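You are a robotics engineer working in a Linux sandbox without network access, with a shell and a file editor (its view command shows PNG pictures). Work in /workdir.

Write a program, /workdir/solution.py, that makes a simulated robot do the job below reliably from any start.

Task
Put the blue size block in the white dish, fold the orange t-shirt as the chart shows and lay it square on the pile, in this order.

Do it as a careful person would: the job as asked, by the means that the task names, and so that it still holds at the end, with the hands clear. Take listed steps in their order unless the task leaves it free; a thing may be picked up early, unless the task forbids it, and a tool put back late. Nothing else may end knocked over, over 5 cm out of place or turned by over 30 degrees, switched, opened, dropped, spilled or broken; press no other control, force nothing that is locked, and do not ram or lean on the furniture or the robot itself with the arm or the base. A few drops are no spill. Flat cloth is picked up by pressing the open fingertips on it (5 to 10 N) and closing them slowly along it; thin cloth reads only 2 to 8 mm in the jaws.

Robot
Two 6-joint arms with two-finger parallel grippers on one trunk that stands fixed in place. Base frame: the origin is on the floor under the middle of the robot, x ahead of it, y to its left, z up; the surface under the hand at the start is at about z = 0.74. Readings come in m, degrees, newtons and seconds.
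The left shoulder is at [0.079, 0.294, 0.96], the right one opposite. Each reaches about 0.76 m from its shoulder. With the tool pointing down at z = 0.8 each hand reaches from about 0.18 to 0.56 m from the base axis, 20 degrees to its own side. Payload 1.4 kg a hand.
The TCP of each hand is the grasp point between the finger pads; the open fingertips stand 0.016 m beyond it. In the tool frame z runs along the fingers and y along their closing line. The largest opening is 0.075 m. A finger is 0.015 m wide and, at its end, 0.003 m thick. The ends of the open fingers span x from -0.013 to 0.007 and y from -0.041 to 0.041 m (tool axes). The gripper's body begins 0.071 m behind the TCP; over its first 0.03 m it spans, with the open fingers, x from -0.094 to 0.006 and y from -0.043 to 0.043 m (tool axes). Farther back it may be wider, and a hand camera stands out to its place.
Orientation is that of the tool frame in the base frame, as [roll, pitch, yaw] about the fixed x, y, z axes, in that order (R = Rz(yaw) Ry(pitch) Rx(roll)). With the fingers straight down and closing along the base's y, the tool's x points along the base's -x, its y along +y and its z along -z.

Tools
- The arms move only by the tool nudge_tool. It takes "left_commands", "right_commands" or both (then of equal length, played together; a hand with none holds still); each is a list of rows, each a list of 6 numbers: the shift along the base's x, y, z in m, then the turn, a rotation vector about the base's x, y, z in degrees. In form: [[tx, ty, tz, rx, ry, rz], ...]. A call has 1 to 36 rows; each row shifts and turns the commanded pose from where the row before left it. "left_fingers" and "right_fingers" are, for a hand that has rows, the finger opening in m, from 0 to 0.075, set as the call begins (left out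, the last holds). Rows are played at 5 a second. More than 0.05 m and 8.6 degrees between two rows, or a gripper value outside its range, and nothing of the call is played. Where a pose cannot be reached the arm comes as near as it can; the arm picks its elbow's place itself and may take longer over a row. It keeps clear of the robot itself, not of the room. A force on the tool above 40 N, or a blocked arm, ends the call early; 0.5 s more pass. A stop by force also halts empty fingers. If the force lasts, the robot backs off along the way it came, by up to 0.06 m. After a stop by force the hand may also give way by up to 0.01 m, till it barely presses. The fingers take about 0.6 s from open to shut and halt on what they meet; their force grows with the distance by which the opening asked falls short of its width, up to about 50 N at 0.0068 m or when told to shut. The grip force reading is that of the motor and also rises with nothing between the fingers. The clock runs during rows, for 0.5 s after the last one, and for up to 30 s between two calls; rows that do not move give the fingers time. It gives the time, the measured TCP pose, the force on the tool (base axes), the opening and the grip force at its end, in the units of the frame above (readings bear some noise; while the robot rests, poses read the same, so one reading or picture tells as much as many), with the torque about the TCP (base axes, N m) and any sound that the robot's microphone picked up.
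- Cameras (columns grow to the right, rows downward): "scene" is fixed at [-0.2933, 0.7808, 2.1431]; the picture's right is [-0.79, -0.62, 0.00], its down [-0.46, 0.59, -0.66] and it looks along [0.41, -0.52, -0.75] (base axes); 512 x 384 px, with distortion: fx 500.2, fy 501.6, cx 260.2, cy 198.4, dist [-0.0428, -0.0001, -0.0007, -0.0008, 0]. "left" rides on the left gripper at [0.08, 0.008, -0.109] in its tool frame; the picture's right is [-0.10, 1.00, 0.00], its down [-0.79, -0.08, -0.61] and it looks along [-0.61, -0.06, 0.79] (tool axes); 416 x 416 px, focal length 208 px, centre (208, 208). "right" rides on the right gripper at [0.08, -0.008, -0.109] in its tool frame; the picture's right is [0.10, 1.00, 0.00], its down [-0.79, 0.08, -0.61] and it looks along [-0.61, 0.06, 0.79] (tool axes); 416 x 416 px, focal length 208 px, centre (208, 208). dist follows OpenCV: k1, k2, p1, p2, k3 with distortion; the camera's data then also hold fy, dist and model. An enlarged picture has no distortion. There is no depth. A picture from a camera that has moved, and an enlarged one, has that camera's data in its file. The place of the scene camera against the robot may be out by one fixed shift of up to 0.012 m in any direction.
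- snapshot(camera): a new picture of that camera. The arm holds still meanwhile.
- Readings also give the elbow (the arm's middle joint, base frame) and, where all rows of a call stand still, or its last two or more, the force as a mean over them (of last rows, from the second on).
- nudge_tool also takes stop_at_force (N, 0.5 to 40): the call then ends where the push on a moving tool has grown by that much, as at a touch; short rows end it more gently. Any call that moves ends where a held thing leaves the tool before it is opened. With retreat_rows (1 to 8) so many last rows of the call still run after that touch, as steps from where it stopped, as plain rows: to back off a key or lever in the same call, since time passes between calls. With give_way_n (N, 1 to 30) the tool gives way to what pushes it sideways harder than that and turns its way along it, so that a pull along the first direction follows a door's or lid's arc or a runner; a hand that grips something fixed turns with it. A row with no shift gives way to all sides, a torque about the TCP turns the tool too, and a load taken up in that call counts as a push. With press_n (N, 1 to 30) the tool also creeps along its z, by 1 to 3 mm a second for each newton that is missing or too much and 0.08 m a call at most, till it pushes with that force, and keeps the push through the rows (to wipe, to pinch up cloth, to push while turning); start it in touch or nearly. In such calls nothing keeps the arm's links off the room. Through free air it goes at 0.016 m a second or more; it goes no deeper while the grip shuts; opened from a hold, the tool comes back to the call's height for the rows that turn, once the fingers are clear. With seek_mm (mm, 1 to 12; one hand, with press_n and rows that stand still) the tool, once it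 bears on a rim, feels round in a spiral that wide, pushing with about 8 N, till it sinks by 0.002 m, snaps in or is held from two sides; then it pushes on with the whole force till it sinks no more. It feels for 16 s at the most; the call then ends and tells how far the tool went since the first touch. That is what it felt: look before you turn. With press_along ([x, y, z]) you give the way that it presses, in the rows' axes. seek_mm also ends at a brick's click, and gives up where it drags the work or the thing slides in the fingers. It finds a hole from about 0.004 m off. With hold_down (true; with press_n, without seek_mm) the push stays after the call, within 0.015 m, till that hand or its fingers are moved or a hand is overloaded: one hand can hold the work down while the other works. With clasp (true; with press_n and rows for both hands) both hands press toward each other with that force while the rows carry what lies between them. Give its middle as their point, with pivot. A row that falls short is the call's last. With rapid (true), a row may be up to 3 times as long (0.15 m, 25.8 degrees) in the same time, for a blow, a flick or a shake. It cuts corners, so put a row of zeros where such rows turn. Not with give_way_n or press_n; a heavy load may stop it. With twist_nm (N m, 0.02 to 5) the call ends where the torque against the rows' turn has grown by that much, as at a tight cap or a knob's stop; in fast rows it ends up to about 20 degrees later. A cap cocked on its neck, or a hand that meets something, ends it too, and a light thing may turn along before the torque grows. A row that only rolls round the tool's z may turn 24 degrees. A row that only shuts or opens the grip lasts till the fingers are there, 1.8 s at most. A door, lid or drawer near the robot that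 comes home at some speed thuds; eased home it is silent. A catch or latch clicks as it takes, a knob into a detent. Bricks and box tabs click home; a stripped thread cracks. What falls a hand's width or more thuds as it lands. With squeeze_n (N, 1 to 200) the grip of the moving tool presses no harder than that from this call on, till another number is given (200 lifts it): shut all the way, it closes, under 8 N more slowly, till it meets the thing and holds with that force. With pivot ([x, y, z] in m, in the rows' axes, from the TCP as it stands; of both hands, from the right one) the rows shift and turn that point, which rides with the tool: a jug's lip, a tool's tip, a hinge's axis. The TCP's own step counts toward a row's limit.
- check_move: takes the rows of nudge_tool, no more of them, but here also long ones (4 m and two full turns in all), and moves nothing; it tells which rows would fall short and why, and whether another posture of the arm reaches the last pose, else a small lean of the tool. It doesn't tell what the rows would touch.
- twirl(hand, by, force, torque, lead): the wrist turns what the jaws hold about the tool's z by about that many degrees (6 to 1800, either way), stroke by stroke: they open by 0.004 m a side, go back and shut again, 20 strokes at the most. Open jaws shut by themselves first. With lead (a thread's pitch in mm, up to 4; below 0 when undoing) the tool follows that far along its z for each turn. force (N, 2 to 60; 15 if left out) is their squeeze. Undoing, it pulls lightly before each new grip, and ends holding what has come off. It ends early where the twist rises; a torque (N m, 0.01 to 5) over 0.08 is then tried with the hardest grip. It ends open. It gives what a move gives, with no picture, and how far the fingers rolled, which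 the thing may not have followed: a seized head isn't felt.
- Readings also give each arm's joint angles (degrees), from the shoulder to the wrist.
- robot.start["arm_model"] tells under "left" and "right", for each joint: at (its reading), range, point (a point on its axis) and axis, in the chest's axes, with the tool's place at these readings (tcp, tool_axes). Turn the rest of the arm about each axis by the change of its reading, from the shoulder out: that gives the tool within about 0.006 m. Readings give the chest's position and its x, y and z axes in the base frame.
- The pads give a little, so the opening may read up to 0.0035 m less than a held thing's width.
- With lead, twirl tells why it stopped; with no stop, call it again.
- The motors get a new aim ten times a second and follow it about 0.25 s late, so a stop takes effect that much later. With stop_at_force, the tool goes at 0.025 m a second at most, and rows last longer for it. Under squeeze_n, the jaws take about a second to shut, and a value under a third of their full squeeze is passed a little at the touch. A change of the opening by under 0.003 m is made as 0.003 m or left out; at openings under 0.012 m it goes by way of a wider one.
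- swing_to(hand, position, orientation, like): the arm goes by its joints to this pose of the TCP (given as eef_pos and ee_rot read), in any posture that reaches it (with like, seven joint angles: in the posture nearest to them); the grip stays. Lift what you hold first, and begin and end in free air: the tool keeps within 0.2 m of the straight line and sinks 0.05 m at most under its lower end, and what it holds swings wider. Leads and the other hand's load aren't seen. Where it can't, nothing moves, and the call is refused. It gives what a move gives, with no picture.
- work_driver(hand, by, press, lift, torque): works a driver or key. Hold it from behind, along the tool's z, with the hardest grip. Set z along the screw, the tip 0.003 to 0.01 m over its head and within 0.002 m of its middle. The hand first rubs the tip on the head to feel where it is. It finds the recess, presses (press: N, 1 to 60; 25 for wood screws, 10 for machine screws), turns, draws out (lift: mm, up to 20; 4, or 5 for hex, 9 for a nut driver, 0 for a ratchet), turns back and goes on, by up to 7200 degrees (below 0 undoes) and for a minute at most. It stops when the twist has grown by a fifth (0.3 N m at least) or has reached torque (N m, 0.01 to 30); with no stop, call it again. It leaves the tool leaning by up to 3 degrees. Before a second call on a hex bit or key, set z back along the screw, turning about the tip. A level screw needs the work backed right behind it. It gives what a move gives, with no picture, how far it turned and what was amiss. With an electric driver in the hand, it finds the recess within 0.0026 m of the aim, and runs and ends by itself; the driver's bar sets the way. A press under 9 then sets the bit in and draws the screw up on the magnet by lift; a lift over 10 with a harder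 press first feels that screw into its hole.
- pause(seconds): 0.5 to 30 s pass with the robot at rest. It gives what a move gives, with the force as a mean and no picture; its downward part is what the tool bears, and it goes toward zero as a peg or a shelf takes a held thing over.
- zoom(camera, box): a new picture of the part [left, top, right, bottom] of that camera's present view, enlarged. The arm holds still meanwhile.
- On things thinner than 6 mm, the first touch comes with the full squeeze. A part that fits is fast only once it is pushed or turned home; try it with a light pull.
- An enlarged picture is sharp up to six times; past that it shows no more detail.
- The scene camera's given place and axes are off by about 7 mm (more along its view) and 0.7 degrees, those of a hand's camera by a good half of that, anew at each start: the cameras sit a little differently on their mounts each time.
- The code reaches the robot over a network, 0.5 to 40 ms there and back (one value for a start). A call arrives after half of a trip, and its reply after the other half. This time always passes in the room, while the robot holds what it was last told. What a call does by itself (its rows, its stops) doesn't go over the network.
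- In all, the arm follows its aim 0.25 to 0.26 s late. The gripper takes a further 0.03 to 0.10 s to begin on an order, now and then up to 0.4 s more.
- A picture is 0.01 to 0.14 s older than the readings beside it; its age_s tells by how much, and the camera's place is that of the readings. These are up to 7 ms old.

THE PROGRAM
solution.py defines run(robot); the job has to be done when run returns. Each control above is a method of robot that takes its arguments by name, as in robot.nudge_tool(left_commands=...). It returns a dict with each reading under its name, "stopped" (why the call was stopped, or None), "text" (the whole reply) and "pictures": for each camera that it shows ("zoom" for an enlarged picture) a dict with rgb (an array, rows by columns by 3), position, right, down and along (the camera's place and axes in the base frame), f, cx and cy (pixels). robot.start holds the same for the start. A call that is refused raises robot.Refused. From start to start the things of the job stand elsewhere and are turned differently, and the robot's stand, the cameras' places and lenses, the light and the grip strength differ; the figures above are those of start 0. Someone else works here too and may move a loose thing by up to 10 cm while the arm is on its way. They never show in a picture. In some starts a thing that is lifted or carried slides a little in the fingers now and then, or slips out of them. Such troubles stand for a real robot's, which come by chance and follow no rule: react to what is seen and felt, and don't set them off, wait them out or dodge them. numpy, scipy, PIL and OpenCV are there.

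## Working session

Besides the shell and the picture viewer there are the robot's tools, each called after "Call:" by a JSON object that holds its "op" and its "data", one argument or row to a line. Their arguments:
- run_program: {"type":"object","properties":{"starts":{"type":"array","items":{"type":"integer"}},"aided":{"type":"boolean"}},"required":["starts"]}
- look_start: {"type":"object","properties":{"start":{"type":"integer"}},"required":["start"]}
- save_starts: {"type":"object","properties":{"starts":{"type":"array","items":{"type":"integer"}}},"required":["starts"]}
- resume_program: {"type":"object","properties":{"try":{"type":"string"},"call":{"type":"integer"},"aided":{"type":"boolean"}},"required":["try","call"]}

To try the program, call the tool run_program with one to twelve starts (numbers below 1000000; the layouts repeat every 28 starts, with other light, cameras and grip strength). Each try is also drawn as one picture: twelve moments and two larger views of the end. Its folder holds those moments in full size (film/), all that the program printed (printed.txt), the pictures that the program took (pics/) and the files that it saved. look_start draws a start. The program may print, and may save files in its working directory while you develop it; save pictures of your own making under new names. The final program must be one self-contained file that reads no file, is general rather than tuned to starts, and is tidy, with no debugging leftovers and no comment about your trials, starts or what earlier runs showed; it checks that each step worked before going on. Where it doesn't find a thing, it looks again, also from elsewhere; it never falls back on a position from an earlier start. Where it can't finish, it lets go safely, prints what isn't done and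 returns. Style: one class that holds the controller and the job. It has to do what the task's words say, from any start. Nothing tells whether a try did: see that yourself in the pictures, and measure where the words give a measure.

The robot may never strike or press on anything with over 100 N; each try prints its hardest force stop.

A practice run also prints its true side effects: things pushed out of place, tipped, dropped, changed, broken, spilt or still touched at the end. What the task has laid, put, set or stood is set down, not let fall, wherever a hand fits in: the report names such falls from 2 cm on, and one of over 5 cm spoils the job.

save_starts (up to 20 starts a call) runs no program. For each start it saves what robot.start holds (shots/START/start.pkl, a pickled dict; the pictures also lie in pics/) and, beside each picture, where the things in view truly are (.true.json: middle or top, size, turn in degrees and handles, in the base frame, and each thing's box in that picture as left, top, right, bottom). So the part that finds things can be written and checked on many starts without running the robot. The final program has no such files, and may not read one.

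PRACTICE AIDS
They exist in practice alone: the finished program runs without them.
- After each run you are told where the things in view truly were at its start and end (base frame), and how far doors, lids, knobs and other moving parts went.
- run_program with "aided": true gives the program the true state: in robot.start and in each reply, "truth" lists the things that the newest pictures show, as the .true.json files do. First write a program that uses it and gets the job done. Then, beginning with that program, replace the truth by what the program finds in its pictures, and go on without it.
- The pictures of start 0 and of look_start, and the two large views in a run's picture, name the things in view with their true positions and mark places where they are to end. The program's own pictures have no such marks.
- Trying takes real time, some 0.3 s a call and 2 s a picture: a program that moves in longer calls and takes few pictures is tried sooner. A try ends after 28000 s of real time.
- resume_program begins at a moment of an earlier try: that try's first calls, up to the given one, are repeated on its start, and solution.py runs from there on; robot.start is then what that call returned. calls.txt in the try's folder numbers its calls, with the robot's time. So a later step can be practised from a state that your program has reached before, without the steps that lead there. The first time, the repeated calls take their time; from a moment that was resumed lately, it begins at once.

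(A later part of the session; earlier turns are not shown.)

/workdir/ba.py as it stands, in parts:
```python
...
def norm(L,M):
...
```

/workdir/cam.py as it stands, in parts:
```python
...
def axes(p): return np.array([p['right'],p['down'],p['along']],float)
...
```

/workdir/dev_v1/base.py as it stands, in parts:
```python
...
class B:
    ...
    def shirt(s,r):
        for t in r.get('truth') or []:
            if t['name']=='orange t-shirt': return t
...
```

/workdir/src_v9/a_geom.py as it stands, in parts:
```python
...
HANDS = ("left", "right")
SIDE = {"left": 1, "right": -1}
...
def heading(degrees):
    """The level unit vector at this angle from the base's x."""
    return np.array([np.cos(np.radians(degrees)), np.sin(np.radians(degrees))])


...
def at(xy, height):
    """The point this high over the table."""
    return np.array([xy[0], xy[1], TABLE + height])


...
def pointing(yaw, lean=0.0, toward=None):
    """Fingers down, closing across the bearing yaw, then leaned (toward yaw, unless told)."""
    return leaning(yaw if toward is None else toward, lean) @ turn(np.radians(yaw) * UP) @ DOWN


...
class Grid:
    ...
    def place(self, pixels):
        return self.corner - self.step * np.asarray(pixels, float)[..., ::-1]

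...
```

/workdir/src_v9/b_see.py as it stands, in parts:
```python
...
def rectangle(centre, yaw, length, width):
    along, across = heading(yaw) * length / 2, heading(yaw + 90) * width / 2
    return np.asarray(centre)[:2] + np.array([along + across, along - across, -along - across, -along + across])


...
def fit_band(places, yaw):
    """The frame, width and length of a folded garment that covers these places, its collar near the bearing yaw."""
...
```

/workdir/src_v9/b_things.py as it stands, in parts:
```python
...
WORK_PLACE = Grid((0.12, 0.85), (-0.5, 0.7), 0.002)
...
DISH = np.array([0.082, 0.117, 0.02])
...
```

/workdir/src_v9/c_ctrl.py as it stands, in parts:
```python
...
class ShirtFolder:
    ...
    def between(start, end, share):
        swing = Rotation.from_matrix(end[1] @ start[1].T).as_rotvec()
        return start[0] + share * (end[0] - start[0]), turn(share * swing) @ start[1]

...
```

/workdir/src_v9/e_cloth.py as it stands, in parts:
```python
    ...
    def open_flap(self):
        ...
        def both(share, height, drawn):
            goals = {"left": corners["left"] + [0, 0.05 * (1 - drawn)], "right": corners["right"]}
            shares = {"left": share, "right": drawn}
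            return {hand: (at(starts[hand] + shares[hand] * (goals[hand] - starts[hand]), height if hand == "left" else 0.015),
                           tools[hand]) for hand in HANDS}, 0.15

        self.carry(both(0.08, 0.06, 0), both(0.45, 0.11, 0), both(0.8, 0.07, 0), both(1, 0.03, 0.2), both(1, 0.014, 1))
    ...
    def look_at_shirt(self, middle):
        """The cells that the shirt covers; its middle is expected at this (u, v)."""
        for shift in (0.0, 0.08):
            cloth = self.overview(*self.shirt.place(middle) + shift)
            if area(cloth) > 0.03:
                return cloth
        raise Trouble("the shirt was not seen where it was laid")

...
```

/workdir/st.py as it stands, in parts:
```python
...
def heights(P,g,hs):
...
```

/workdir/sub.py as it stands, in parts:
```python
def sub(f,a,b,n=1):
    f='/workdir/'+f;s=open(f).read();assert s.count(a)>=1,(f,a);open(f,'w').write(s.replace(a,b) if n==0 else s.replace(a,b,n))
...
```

```bash
cd /workdir && awk 'length>125 {print FILENAME": "length": "$0}' src/*.py
```

```text
src/b_things.py: 126:             return rectangle(heading(yaw + 90 * k) * (DISH[k % 2] / 2 + beyond), yaw + 90 * k, 0.002, DISH[1 - k % 2] - 0.008)
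src/c_ctrl.py: 127:             row = np.argmin([sum(np.linalg.norm(pose[hand][0] - self.commanded[hand][0]) for hand in HANDS) for pose in poses])
src/e_cloth.py: 127:             return {hand: (at(starts[hand] + shares[hand] * (goals[hand] - starts[hand]), height if hand == "left" else 0.015),
src/e_cloth.py: 132:             spots = {"right": self.shirt.place(tips["right"] + [0.013, 0.014]), "left": self.shirt.place(tips["left"] + [0.015, 0])}
src/e_cloth.py: 128:         self.shirt, width, length = fit_band(WORK_PLACE.places[self.look_at_shirt([0.01, 0.08 + expected / 3])], self.shirt.yaw)
src/e_cloth.py: 135:             return {hand: (at(middle + across[hand] * line, 0.29), self.between((middle, tools[hand]), (middle, last[hand]), share)[1])
```

```bash
cd /workdir && python3 - <<'E'
from sub import *
sub('src/b_things.py','''            return rectangle(heading(yaw + 90 * k) * (DISH[k % 2] / 2 + beyond), yaw + 90 * k, 0.002, DISH[1 - k % 2] - 0.008)
''','''            facing = yaw + 90 * k
            return rectangle(heading(facing) * (DISH[k % 2] / 2 + beyond), facing, 0.002, DISH[1 - k % 2] - 0.008)
''')
sub('src/c_ctrl.py','''            row = np.argmin([sum(np.linalg.norm(pose[hand][0] - self.commanded[hand][0]) for hand in HANDS) for pose in poses])
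''','''            row = np.argmin([sum(np.linalg.norm(pose[hand][0] - self.commanded[hand][0]) for hand in HANDS)
                             for pose in poses])
''')
f='src/e_cloth.py'
sub(f,'''            shares = {"left": share, "right": drawn}
            return {hand: (at(starts[hand] + shares[hand] * (goals[hand] - starts[hand]), height if hand == "left" else 0.015),
                           tools[hand]) for hand in HANDS}, 0.15
''','''            shares, heights = {"left": share, "right": drawn}, {"left": height, "right": 0.015}
            return {hand: (at(starts[hand] + shares[hand] * (goals[hand] - starts[hand]), heights[hand]), tools[hand])
                    for hand in HANDS}, 0.15
''')
sub(f,'''            spots = {"right": self.shirt.place(tips["right"] + [0.013, 0.014]), "left": self.shirt.place(tips["left"] + [0.015, 0])}
            return {hand: (spots[hand], pointing(self.shirt.yaw - 90 - 90 * SIDE[hand])) for hand in HANDS}
''','''            spots = {"right": tips["right"] + [0.013, 0.014], "left": tips["left"] + [0.015, 0]}
            return {hand: (self.shirt.place(spots[hand]), pointing(self.shirt.yaw - 90 - 90 * SIDE[hand])) for hand in HANDS}
''')
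sub(f,'''        self.shirt, width, length = fit_band(WORK_PLACE.places[self.look_at_shirt([0.01, 0.08 + expected / 3])], self.shirt.yaw)
''','''        cloth = self.look_at_shirt([0.01, 0.08 + expected / 3])
        self.shirt, width, length = fit_band(WORK_PLACE.places[cloth], self.shirt.yaw)
''')
sub(f,'''            return {hand: (at(middle + across[hand] * line, 0.29), self.between((middle, tools[hand]), (middle, last[hand]), share)[1])
                    for hand in HANDS}, 0.15
''','''            axes = {hand: self.between((middle, tools[hand]), (middle, last[hand]), share)[1] for hand in HANDS}
            return {hand: (at(middle + across[hand] * line, 0.29), axes[hand]) for hand in HANDS}, 0.15
''')
E
./mk.sh e22 && python3 dry.py 7 18 2>&1 | cut -c1-160 | tail; ./mk.sh; rm -r src_v9; cp -r src src_v9
```

```text
7 12 240 edge 0.17 hem 0.02
18 12 242 edge 0.27 hem 0.132
#28 t58.0 shake | l [0.41  0.692 0.925]  y-2 l12 t13 | r [ 0.25  -0.28   0.985]  y30 l-0 t0  CL n24 295/125/5/251
```

Call:
{"op": "run_program", "data": {
  "starts": [20,21,22,23,24,25,26,27,170,174,180,184]
}}

```text
start 20: the program ran to its end; ended at 342 s after 183 calls; force stops 0; side effects: none; picture: runs/048_start20/film.png
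truly, at the start (base frame, m): blue size block middle [0.384, -0.099, 0.791], turned -66.0 degrees; white dish top [0.657, -0.152, 0.744], turned -90.0 degrees; orange t-shirt middle [0.521, 0.248, 0.762], its own corners (two of the hem, then the upper outer ends) [[0.474, 0.252, 0.746], [0.493, 0.256, 0.741], [0.554, 0.175, 0.741], [0.45, 0.378, 0.743]], the middle of its top edge [0.602, 0.285, 0.742], 21% lying open; folded orange t-shirt middle [0.418, -0.091, 0.771], turned -70.0 degrees; folded orange t-shirt middle [0.427, -0.079, 0.75], turned -73.0 degrees; white dish middle [0.657, -0.152, 0.751], turned -90.0 degrees
truly, at the end (base frame, m): blue size block middle [0.657, -0.151, 0.754], turned -88.0 degrees; white dish top [0.657, -0.152, 0.744], turned -90.0 degrees; orange t-shirt middle [0.415, -0.092, 0.797], its own corners (two of the hem, then the upper outer ends) [[0.464, 0.019, 0.783], [0.536, -0.124, 0.789], [0.45, -0.064, 0.796], [0.456, -0.024, 0.793]], the middle of its top edge [0.539, -0.05, 0.771], 30% lying open; folded orange t-shirt middle [0.418, -0.091, 0.771], turned -70.0 degrees; folded orange t-shirt middle [0.427, -0.079, 0.75], turned -73.0 degrees; white dish middle [0.657, -0.152, 0.751], turned -90.0 degrees

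start 21: the program ran to its end; ended at 312 s after 174 calls; force stops 0; side effects: none; picture: runs/048_start21/film.png
truly, at the start (base frame, m): blue size block middle [0.386, -0.235, 0.791], turned -88.0 degrees; white dish top [0.653, -0.32, 0.744], turned -86.0 degrees; orange t-shirt middle [0.496, 0.094, 0.762], its own corners (two of the hem, then the upper outer ends) [[0.449, 0.096, 0.746], [0.468, 0.102, 0.741], [0.531, 0.022, 0.741], [0.421, 0.222, 0.744]], the middle of its top edge [0.576, 0.133, 0.742], 21% lying open; folded orange t-shirt middle [0.42, -0.24, 0.771], turned -92.0 degrees; folded orange t-shirt middle [0.429, -0.239, 0.75], turned -95.0 degrees; white dish middle [0.653, -0.32, 0.751], turned -86.0 degrees
truly, at the end (base frame, m): blue size block middle [0.653, -0.319, 0.754], turned -86.0 degrees; white dish top [0.653, -0.32, 0.744], turned -86.0 degrees; orange t-shirt middle [0.415, -0.243, 0.795], its own corners (two of the hem, then the upper outer ends) [[0.494, -0.208, 0.794], [0.516, -0.321, 0.791], [0.458, -0.227, 0.79], [0.484, -0.195, 0.797]], the middle of its top edge [0.546, -0.26, 0.77], 30% lying open; folded orange t-shirt middle [0.42, -0.24, 0.771], turned -92.0 degrees; folded orange t-shirt middle [0.429, -0.239, 0.75], turned -95.0 degrees; white dish middle [0.653, -0.32, 0.751], turned -86.0 degrees

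start 22: the program ran to its end; ended at 329 s after 181 calls; force stops 0; side effects: none; picture: runs/048_start22/film.png
truly, at the start (base frame, m): blue size block middle [0.388, -0.173, 0.791], turned -85.0 degrees; white dish top [0.661, -0.215, 0.744], turned -110.0 degrees; orange t-shirt middle [0.52, 0.243, 0.762], its own corners (two of the hem, then the upper outer ends) [[0.473, 0.253, 0.746], [0.493, 0.255, 0.741], [0.544, 0.167, 0.741], [0.465, 0.381, 0.744]], the middle of its top edge [0.605, 0.271, 0.742], 21% lying open; folded orange t-shirt middle [0.423, -0.177, 0.771], turned -90.0 degrees; folded orange t-shirt middle [0.431, -0.174, 0.75], turned -93.0 degrees
truly, at the end (base frame, m): blue size block middle [0.661, -0.209, 0.754], turned -112.0 degrees; white dish top [0.661, -0.215, 0.744], turned -110.0 degrees; orange t-shirt middle [0.42, -0.181, 0.796], its own corners (two of the hem, then the upper outer ends) [[0.512, -0.135, 0.796], [0.52, -0.252, 0.789], [0.46, -0.168, 0.803], [0.486, -0.143, 0.792]], the middle of its top edge [0.548, -0.2, 0.775], 29% lying open; folded orange t-shirt middle [0.423, -0.177, 0.771], turned -90.0 degrees; folded orange t-shirt middle [0.431, -0.174, 0.75], turned -93.0 degrees; white dish middle [0.661, -0.215, 0.751], turned -110.0 degrees; yellow cloth middle [0.478, 0.719, 0.757], its own corners [[0.558, 0.797, 0.743], [0.541, 0.756, 0.743], [0.386, 0.663, 0.743], [0.402, 0.802, 0.743]], 35% lying open

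start 23: the program ran to its end; ended at 300 s after 168 calls; force stops 0; side effects: none; picture: runs/048_start23/film.png
truly, at the start (base frame, m): blue size block middle [0.341, -0.214, 0.791], turned -86.0 degrees; white dish top [0.593, -0.216, 0.744], turned -96.0 degrees; orange t-shirt middle [0.398, 0.173, 0.762], its own corners (two of the hem, then the upper outer ends) [[0.351, 0.167, 0.746], [0.369, 0.176, 0.741], [0.446, 0.11, 0.741], [0.3, 0.285, 0.743]], the middle of its top edge [0.469, 0.227, 0.742], 21% lying open; folded orange t-shirt middle [0.375, -0.218, 0.771], turned -91.0 degrees; folded orange t-shirt middle [0.384, -0.216, 0.75], turned -94.0 degrees; white dish middle [0.593, -0.216, 0.751], turned -96.0 degrees
truly, at the end (base frame, m): blue size block middle [0.593, -0.212, 0.754], turned -95.0 degrees; white dish top [0.593, -0.216, 0.744], turned -96.0 degrees; orange t-shirt middle [0.37, -0.22, 0.797], its own corners (two of the hem, then the upper outer ends) [[0.455, -0.192, 0.806], [0.48, -0.255, 0.787], [0.409, -0.211, 0.793], [0.429, -0.172, 0.792]], the middle of its top edge [0.495, -0.23, 0.781], 28% lying open; folded orange t-shirt middle [0.375, -0.218, 0.771], turned -91.0 degrees; folded orange t-shirt middle [0.384, -0.216, 0.75], turned -94.0 degrees; white dish middle [0.593, -0.216, 0.751], turned -96.0 degrees

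start 24: the program ran to its end; ended at 320 s after 182 calls; force stops 0; side effects: none; picture: runs/048_start24/film.png
truly, at the start (base frame, m): blue size block middle [0.282, -0.122, 0.791], turned -88.0 degrees; white dish top [0.546, -0.23, 0.744], turned -94.0 degrees; orange t-shirt middle [0.412, 0.273, 0.762], its own corners (two of the hem, then the upper outer ends) [[0.365, 0.263, 0.746], [0.383, 0.273, 0.741], [0.465, 0.214, 0.741], [0.305, 0.377, 0.743]], the middle of its top edge [0.478, 0.333, 0.742], 21% lying open; folded orange t-shirt middle [0.317, -0.127, 0.771], turned -92.0 degrees; folded orange t-shirt middle [0.326, -0.126, 0.75], turned -95.0 degrees; white dish middle [0.546, -0.23, 0.751], turned -94.0 degrees; folding chart middle [0.721, -0.119, 0.873], turned -87.0 degrees
truly, at the end (base frame, m): blue size block middle [0.547, -0.227, 0.754], turned -94.0 degrees; white dish top [0.546, -0.23, 0.744], turned -94.0 degrees; orange t-shirt middle [0.311, -0.13, 0.796], its own corners (two of the hem, then the upper outer ends) [[0.4, -0.114, 0.799], [0.416, -0.186, 0.792], [0.336, -0.113, 0.807], [0.373, -0.087, 0.794]], the middle of its top edge [0.443, -0.144, 0.776], 29% lying open; folded orange t-shirt middle [0.317, -0.127, 0.771], turned -92.0 degrees; folded orange t-shirt middle [0.326, -0.126, 0.75], turned -95.0 degrees; white dish middle [0.546, -0.23, 0.751], turned -94.0 degrees

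start 25: the program ran to its end; ended at 314 s after 178 calls; force stops 0; side effects: none; picture: runs/048_start25/film.png
truly, at the start (base frame, m): blue size block middle [0.402, -0.352, 0.791], turned -81.0 degrees; white dish top [0.65, -0.38, 0.744], turned -90.0 degrees; orange t-shirt middle [0.437, 0.018, 0.762], its own corners (two of the hem, then the upper outer ends) [[0.393, 0.001, 0.746], [0.408, 0.014, 0.741], [0.499, -0.032, 0.741], [0.316, 0.104, 0.744]], the middle of its top edge [0.493, 0.088, 0.742], 21% lying open; folded orange t-shirt middle [0.437, -0.352, 0.771], turned -85.0 degrees; folded orange t-shirt middle [0.449, -0.345, 0.75], turned -88.0 degrees
truly, at the end (base frame, m): blue size block middle [0.65, -0.375, 0.754], turned -88.0 degrees; white dish top [0.65, -0.38, 0.744], turned -90.0 degrees; orange t-shirt middle [0.419, -0.356, 0.796], its own corners (two of the hem, then the upper outer ends) [[0.495, -0.307, 0.811], [0.538, -0.389, 0.787], [0.442, -0.344, 0.791], [0.47, -0.305, 0.806]], the middle of its top edge [0.544, -0.381, 0.784], 27% lying open; folded orange t-shirt middle [0.437, -0.352, 0.771], turned -85.0 degrees; folded orange t-shirt middle [0.449, -0.345, 0.75], turned -88.0 degrees; yellow cloth middle [0.549, 0.476, 0.753], its own corners [[0.662, 0.521, 0.743], [0.592, 0.53, 0.744], [0.439, 0.446, 0.743], [0.505, 0.567, 0.743]], 34% lying open; white dish middle [0.65, -0.38, 0.751], turned -90.0 degrees

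start 26: the program ran to its end; ended at 315 s after 176 calls; force stops 0; side effects: none; picture: runs/048_start26/film.png
truly, at the start (base frame, m): blue size block middle [0.363, -0.209, 0.791], turned -78.0 degrees; white dish top [0.642, -0.213, 0.744], turned -111.0 degrees; orange t-shirt middle [0.474, 0.148, 0.762], its own corners (two of the hem, then the upper outer ends) [[0.431, 0.167, 0.746], [0.45, 0.165, 0.741], [0.483, 0.069, 0.741], [0.448, 0.295, 0.743]], the middle of its top edge [0.563, 0.158, 0.742], 21% lying open; folded orange t-shirt middle [0.398, -0.208, 0.771], turned -83.0 degrees; folded orange t-shirt middle [0.41, -0.197, 0.75], turned -85.0 degrees
truly, at the end (base frame, m): blue size block middle [0.639, -0.209, 0.754], turned -110.0 degrees; white dish top [0.642, -0.213, 0.744], turned -111.0 degrees; orange t-shirt middle [0.38, -0.2, 0.797], its own corners (two of the hem, then the upper outer ends) [[0.482, -0.16, 0.788], [0.497, -0.221, 0.785], [0.415, -0.186, 0.787], [0.437, -0.16, 0.793]], the middle of its top edge [0.504, -0.187, 0.783], 27% lying open; folded orange t-shirt middle [0.398, -0.208, 0.771], turned -83.0 degrees; folded orange t-shirt middle [0.41, -0.197, 0.75], turned -85.0 degrees; white dish middle [0.642, -0.213, 0.751], turned -111.0 degrees

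start 27: the program ran to its end; ended at 328 s after 178 calls; force stops 0; side effects: none; picture: runs/048_start27/film.png
truly, at the start (base frame, m): blue size block middle [0.394, -0.138, 0.791], turned -83.0 degrees; white dish top [0.64, -0.158, 0.744], turned -88.0 degrees; orange t-shirt middle [0.494, 0.204, 0.762], its own corners (two of the hem, then the upper outer ends) [[0.447, 0.205, 0.746], [0.466, 0.211, 0.741], [0.531, 0.133, 0.741], [0.417, 0.33, 0.744]], the middle of its top edge [0.573, 0.245, 0.742], 21% lying open; folded orange t-shirt middle [0.429, -0.14, 0.771], turned -88.0 degrees; folded orange t-shirt middle [0.438, -0.135, 0.75], turned -90.0 degrees; white dish middle [0.64, -0.158, 0.751], turned -88.0 degrees
truly, at the end (base frame, m): blue size block middle [0.642, -0.155, 0.754], turned -91.0 degrees; white dish top [0.64, -0.158, 0.744], turned -88.0 degrees; orange t-shirt middle [0.426, -0.14, 0.798], its own corners (two of the hem, then the upper outer ends) [[0.512, -0.113, 0.787], [0.518, -0.195, 0.787], [0.458, -0.138, 0.789], [0.49, -0.102, 0.797]], the middle of its top edge [0.555, -0.142, 0.772], 29% lying open; folded orange t-shirt middle [0.429, -0.14, 0.771], turned -88.0 degrees; folded orange t-shirt middle [0.438, -0.135, 0.75], turned -90.0 degrees; white dish middle [0.64, -0.158, 0.751], turned -88.0 degrees; yellow cloth middle [0.478, 0.719, 0.757], its own corners [[0.558, 0.797, 0.743], [0.541, 0.756, 0.743], [0.386, 0.663, 0.743], [0.402, 0.802, 0.743]], 35% lying open

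start 170: the program ran to its end; ended at 87 s after 78 calls; force stops 0; side effects: none; picture: runs/048_start170/film.png
truly, at the start (base frame, m): blue size block middle [0.42, -0.168, 0.791], turned -93.0 degrees; white dish top [0.694, -0.183, 0.744], turned -83.0 degrees; orange t-shirt middle [0.589, 0.2, 0.762], its own corners (two of the hem, then the upper outer ends) [[0.545, 0.216, 0.746], [0.565, 0.216, 0.741], [0.603, 0.121, 0.741], [0.555, 0.345, 0.743]], the middle of its top edge [0.678, 0.215, 0.742], 21% lying open; folded orange t-shirt middle [0.454, -0.176, 0.771], turned -97.0 degrees; folded orange t-shirt middle [0.463, -0.18, 0.75], turned -100.0 degrees
truly, at the end (base frame, m): blue size block middle [0.42, -0.168, 0.791], turned -93.0 degrees; white dish top [0.694, -0.183, 0.744], turned -83.0 degrees; orange t-shirt middle [0.589, 0.2, 0.762], its own corners (two of the hem, then the upper outer ends) [[0.545, 0.216, 0.746], [0.565, 0.216, 0.741], [0.603, 0.121, 0.741], [0.555, 0.345, 0.743]], the middle of its top edge [0.678, 0.215, 0.742], 21% lying open; folded orange t-shirt middle [0.454, -0.176, 0.771], turned -97.0 degrees; folded orange t-shirt middle [0.463, -0.18, 0.75], turned -100.0 degrees
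Not done: put the block in the dish, fold the shirt, lay it on the pile (the dish was not found).

start 174: the program ran to its end; ended at 332 s after 191 calls; force stops 0; side effects: none; picture: runs/048_start174/film.png
truly, at the start (base frame, m): blue size block middle [0.356, -0.117, 0.791], turned -87.0 degrees; white dish top [0.623, -0.213, 0.744], turned -68.0 degrees; orange t-shirt middle [0.477, 0.188, 0.762], its own corners (two of the hem, then the upper outer ends) [[0.43, 0.191, 0.746], [0.449, 0.196, 0.741], [0.511, 0.116, 0.741], [0.404, 0.317, 0.743]], the middle of its top edge [0.558, 0.226, 0.742], 21% lying open; folded orange t-shirt middle [0.39, -0.121, 0.771], turned -92.0 degrees; folded orange t-shirt middle [0.399, -0.12, 0.75], turned -95.0 degrees
truly, at the end (base frame, m): blue size block middle [0.622, -0.213, 0.754], turned -69.0 degrees; white dish top [0.623, -0.213, 0.744], turned -68.0 degrees; orange t-shirt middle [0.389, -0.122, 0.796], its own corners (two of the hem, then the upper outer ends) [[0.499, -0.114, 0.787], [0.496, -0.177, 0.788], [0.403, -0.098, 0.801], [0.46, -0.064, 0.799]], the middle of its top edge [0.51, -0.149, 0.781], 26% lying open; folded orange t-shirt middle [0.39, -0.121, 0.771], turned -92.0 degrees; folded orange t-shirt middle [0.399, -0.12, 0.75], turned -95.0 degrees; white dish middle [0.623, -0.213, 0.751], turned -68.0 degrees; yellow cloth middle [0.478, 0.719, 0.757], its own corners [[0.558, 0.797, 0.743], [0.541, 0.756, 0.743], [0.386, 0.662, 0.743], [0.402, 0.802, 0.743]], 35% lying open

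start 180: the program ran to its end; ended at 322 s after 181 calls; force stops 0; side effects: none; picture: runs/048_start180/film.png
truly, at the start (base frame, m): blue size block middle [0.275, -0.171, 0.791], turned -87.0 degrees; white dish top [0.532, -0.239, 0.744], turned -92.0 degrees; orange t-shirt middle [0.327, 0.162, 0.762], its own corners (two of the hem, then the upper outer ends) [[0.28, 0.156, 0.746], [0.298, 0.164, 0.741], [0.376, 0.099, 0.741], [0.228, 0.273, 0.743]], the middle of its top edge [0.397, 0.217, 0.742], 21% lying open; folded orange t-shirt middle [0.31, -0.176, 0.771], turned -92.0 degrees; folded orange t-shirt middle [0.319, -0.175, 0.75], turned -95.0 degrees; white dish middle [0.532, -0.239, 0.751], turned -92.0 degrees
truly, at the end (base frame, m): blue size block middle [0.531, -0.24, 0.754], turned -95.0 degrees; white dish top [0.532, -0.239, 0.744], turned -92.0 degrees; orange t-shirt middle [0.301, -0.18, 0.793], its own corners (two of the hem, then the upper outer ends) [[0.393, -0.122, 0.794], [0.414, -0.237, 0.788], [0.351, -0.175, 0.795], [0.351, -0.14, 0.792]], the middle of its top edge [0.427, -0.189, 0.782], 30% lying open; folded orange t-shirt middle [0.31, -0.176, 0.771], turned -92.0 degrees; folded orange t-shirt middle [0.319, -0.175, 0.75], turned -95.0 degrees; white dish middle [0.532, -0.239, 0.751], turned -92.0 degrees

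start 184: the program ran to its end; ended at 318 s after 176 calls; force stops 0; side effects: none; picture: runs/048_start184/film.png
truly, at the start (base frame, m): blue size block middle [0.326, -0.186, 0.791], turned -78.0 degrees; white dish top [0.584, -0.155, 0.744], turned -94.0 degrees; orange t-shirt middle [0.436, 0.191, 0.762], its own corners (two of the hem, then the upper outer ends) [[0.391, 0.204, 0.746], [0.41, 0.204, 0.741], [0.455, 0.113, 0.741], [0.391, 0.332, 0.744]], the middle of its top edge [0.523, 0.212, 0.742], 21% lying open; folded orange t-shirt middle [0.361, -0.185, 0.771], turned -82.0 degrees; folded orange t-shirt middle [0.373, -0.174, 0.75], turned -85.0 degrees; white dish middle [0.584, -0.155, 0.751], turned -94.0 degrees
truly, at the end (base frame, m): blue size block middle [0.583, -0.156, 0.754], turned -93.0 degrees; white dish top [0.584, -0.155, 0.744], turned -94.0 degrees; orange t-shirt middle [0.356, -0.184, 0.796], its own corners (two of the hem, then the upper outer ends) [[0.432, -0.156, 0.803], [0.466, -0.231, 0.792], [0.383, -0.156, 0.809], [0.428, -0.124, 0.793]], the middle of its top edge [0.488, -0.18, 0.773], 28% lying open; folded orange t-shirt middle [0.361, -0.185, 0.771], turned -82.0 degrees; folded orange t-shirt middle [0.373, -0.174, 0.75], turned -85.0 degrees; white dish middle [0.584, -0.155, 0.751], turned -94.0 degrees
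```

Call:
{"op": "save_starts", "data": {
  "starts": [20,21,22,23,24,25,26,27,170,174,180,184]
}}

```text
shots/20: start.pkl, pics/000_scene.true.json, pics/000_right.true.json, pics/000_left.true.json
shots/21: start.pkl, pics/000_scene.true.json, pics/000_right.true.json, pics/000_left.true.json
shots/22: start.pkl, pics/000_scene.true.json, pics/000_right.true.json, pics/000_left.true.json
shots/23: start.pkl, pics/000_scene.true.json, pics/000_right.true.json, pics/000_left.true.json
shots/24: start.pkl, pics/000_scene.true.json, pics/000_right.true.json, pics/000_left.true.json
shots/25: start.pkl, pics/000_scene.true.json, pics/000_right.true.json, pics/000_left.true.json
shots/26: start.pkl, pics/000_scene.true.json, pics/000_right.true.json, pics/000_left.true.json
shots/27: start.pkl, pics/000_scene.true.json, pics/000_right.true.json, pics/000_left.true.json
shots/170: start.pkl, pics/000_scene.true.json, pics/000_right.true.json, pics/000_left.true.json
shots/174: start.pkl, pics/000_scene.true.json, pics/000_right.true.json, pics/000_left.true.json
shots/180: start.pkl, pics/000_scene.true.json, pics/000_right.true.json, pics/000_left.true.json
shots/184: start.pkl, pics/000_scene.true.json, pics/000_right.true.json, pics/000_left.true.json
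```

```bash
cd /workdir; ls runs/048_start170/pics | tr '\n' ' ' | cut -c1-900; echo; ls shots/170; python3 - <<'E'
import cv2,glob,numpy as np
F=sorted(glob.glob('/workdir/runs/048_start170/pics/*_right.png'))[:12]
ims=[cv2.imread(f) for f in F]
cv2.imwrite('/workdir/v/a.png',np.concatenate([np.concatenate(ims[i:i+4],1) for i in (0,4,8)]))
E
```

```text
000_left.json 000_left.png 000_right.json 000_right.png 000_scene.json 000_scene.png 002_left.json 002_left.png 003_right.json 003_right.png 005_left.json 005_left.png 006_right.json 006_right.png 008_left.json 008_left.png 009_right.json 009_right.png 012_left.json 012_left.png 013_right.json 013_right.png 015_left.json 015_left.png 016_right.json 016_right.png 019_left.json 019_left.png 020_right.json 020_right.png 022_left.json 022_left.png 023_right.json 023_right.png 025_left.json 025_left.png 026_right.json 026_right.png 031_left.json 031_left.png 032_right.json 032_right.png 034_left.json 034_left.png 036_right.json 036_right.png 038_left.json 038_left.png 039_right.json 039_right.png 042_left.json 042_left.png 043_right.json 043_right.png 045_left.json 045_left.png 046_right.json 046_right.png 049_left.json 049_left.png 050_right.json 050_right.png 052_left.json 052_left.png 053_

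pics
start.pkl
```

View /workdir/v/a.png

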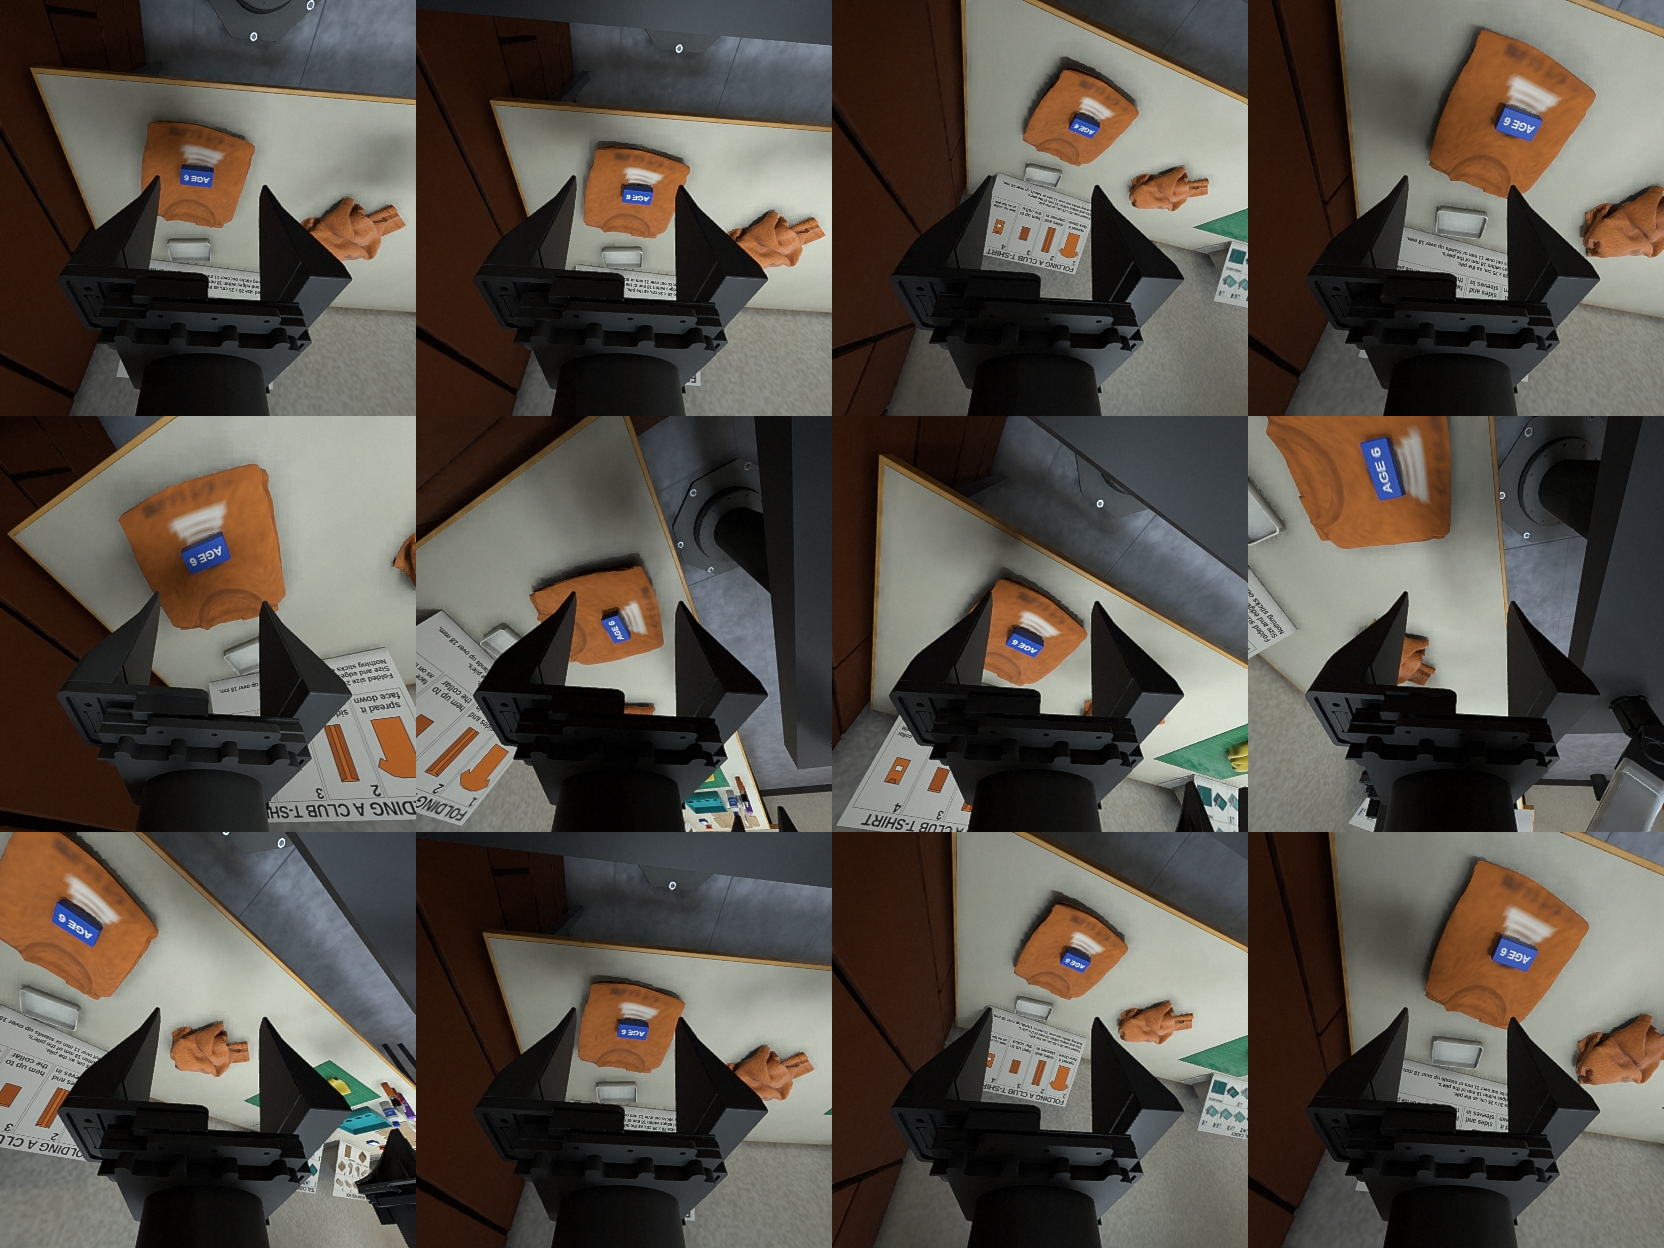

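```bash
cd /workdir && ls && wc -l src/*.py solution.py && ls runs | tail -30
```

```text
__pycache__
ba.py
ba2.py
balls.pkl
cam.py
cmodel.py
dev
dev_v1
dry.py
ed.py
emb.py
ex.py
fake.py
fitb.py
fitc.py
fitcoll.py
hy.py
kin.py
lay.py
lg.sh
lib.py
m1.py
m2.py
m3.py
m4.npy
m4.py
m5.py
mk.sh
mont.py
ph.py
pics
raw.py
runs
shots
sk.npy
sk.py
sk2.pkl
sk2.py
sm.sh
solution.py
src
src_v1
src_v2
src_v3
src_v4
src_v5
src_v6
src_v7
src_v8
src_v9
srch.py
srch2.py
srch3.py
st.py
start0
sub.py
t1.py
t10.py
t11.py
t12.py
t13.py
t14.py
t15.py
t16.py
t17.py
t2.py
t3.py
t4.py
t5.py
t6.py
t7.py
t8.py
t9.py
top.py
v
vv.py
wc.py
yel.py
zoomtop.py
   258 src/a_geom.py
   121 src/b_see.py
   180 src/b_things.py
   284 src/c_ctrl.py
   155 src/d_job.py
   308 src/e_cloth.py
     4 src/z_run.py
  1310 solution.py
  2620 total
041_start127
042_start127
043_start127
044_start140
044_start141
044_start143
044_start144
044_start145
044_start147
044_start149
044_start151
044_start153
044_start155
044_start157
044_start158
045_start144
046_start144
047_start144
048_start170
048_start174
048_start180
048_start184
048_start20
048_start21
048_start22
048_start23
048_start24
048_start25
048_start26
048_start27
```

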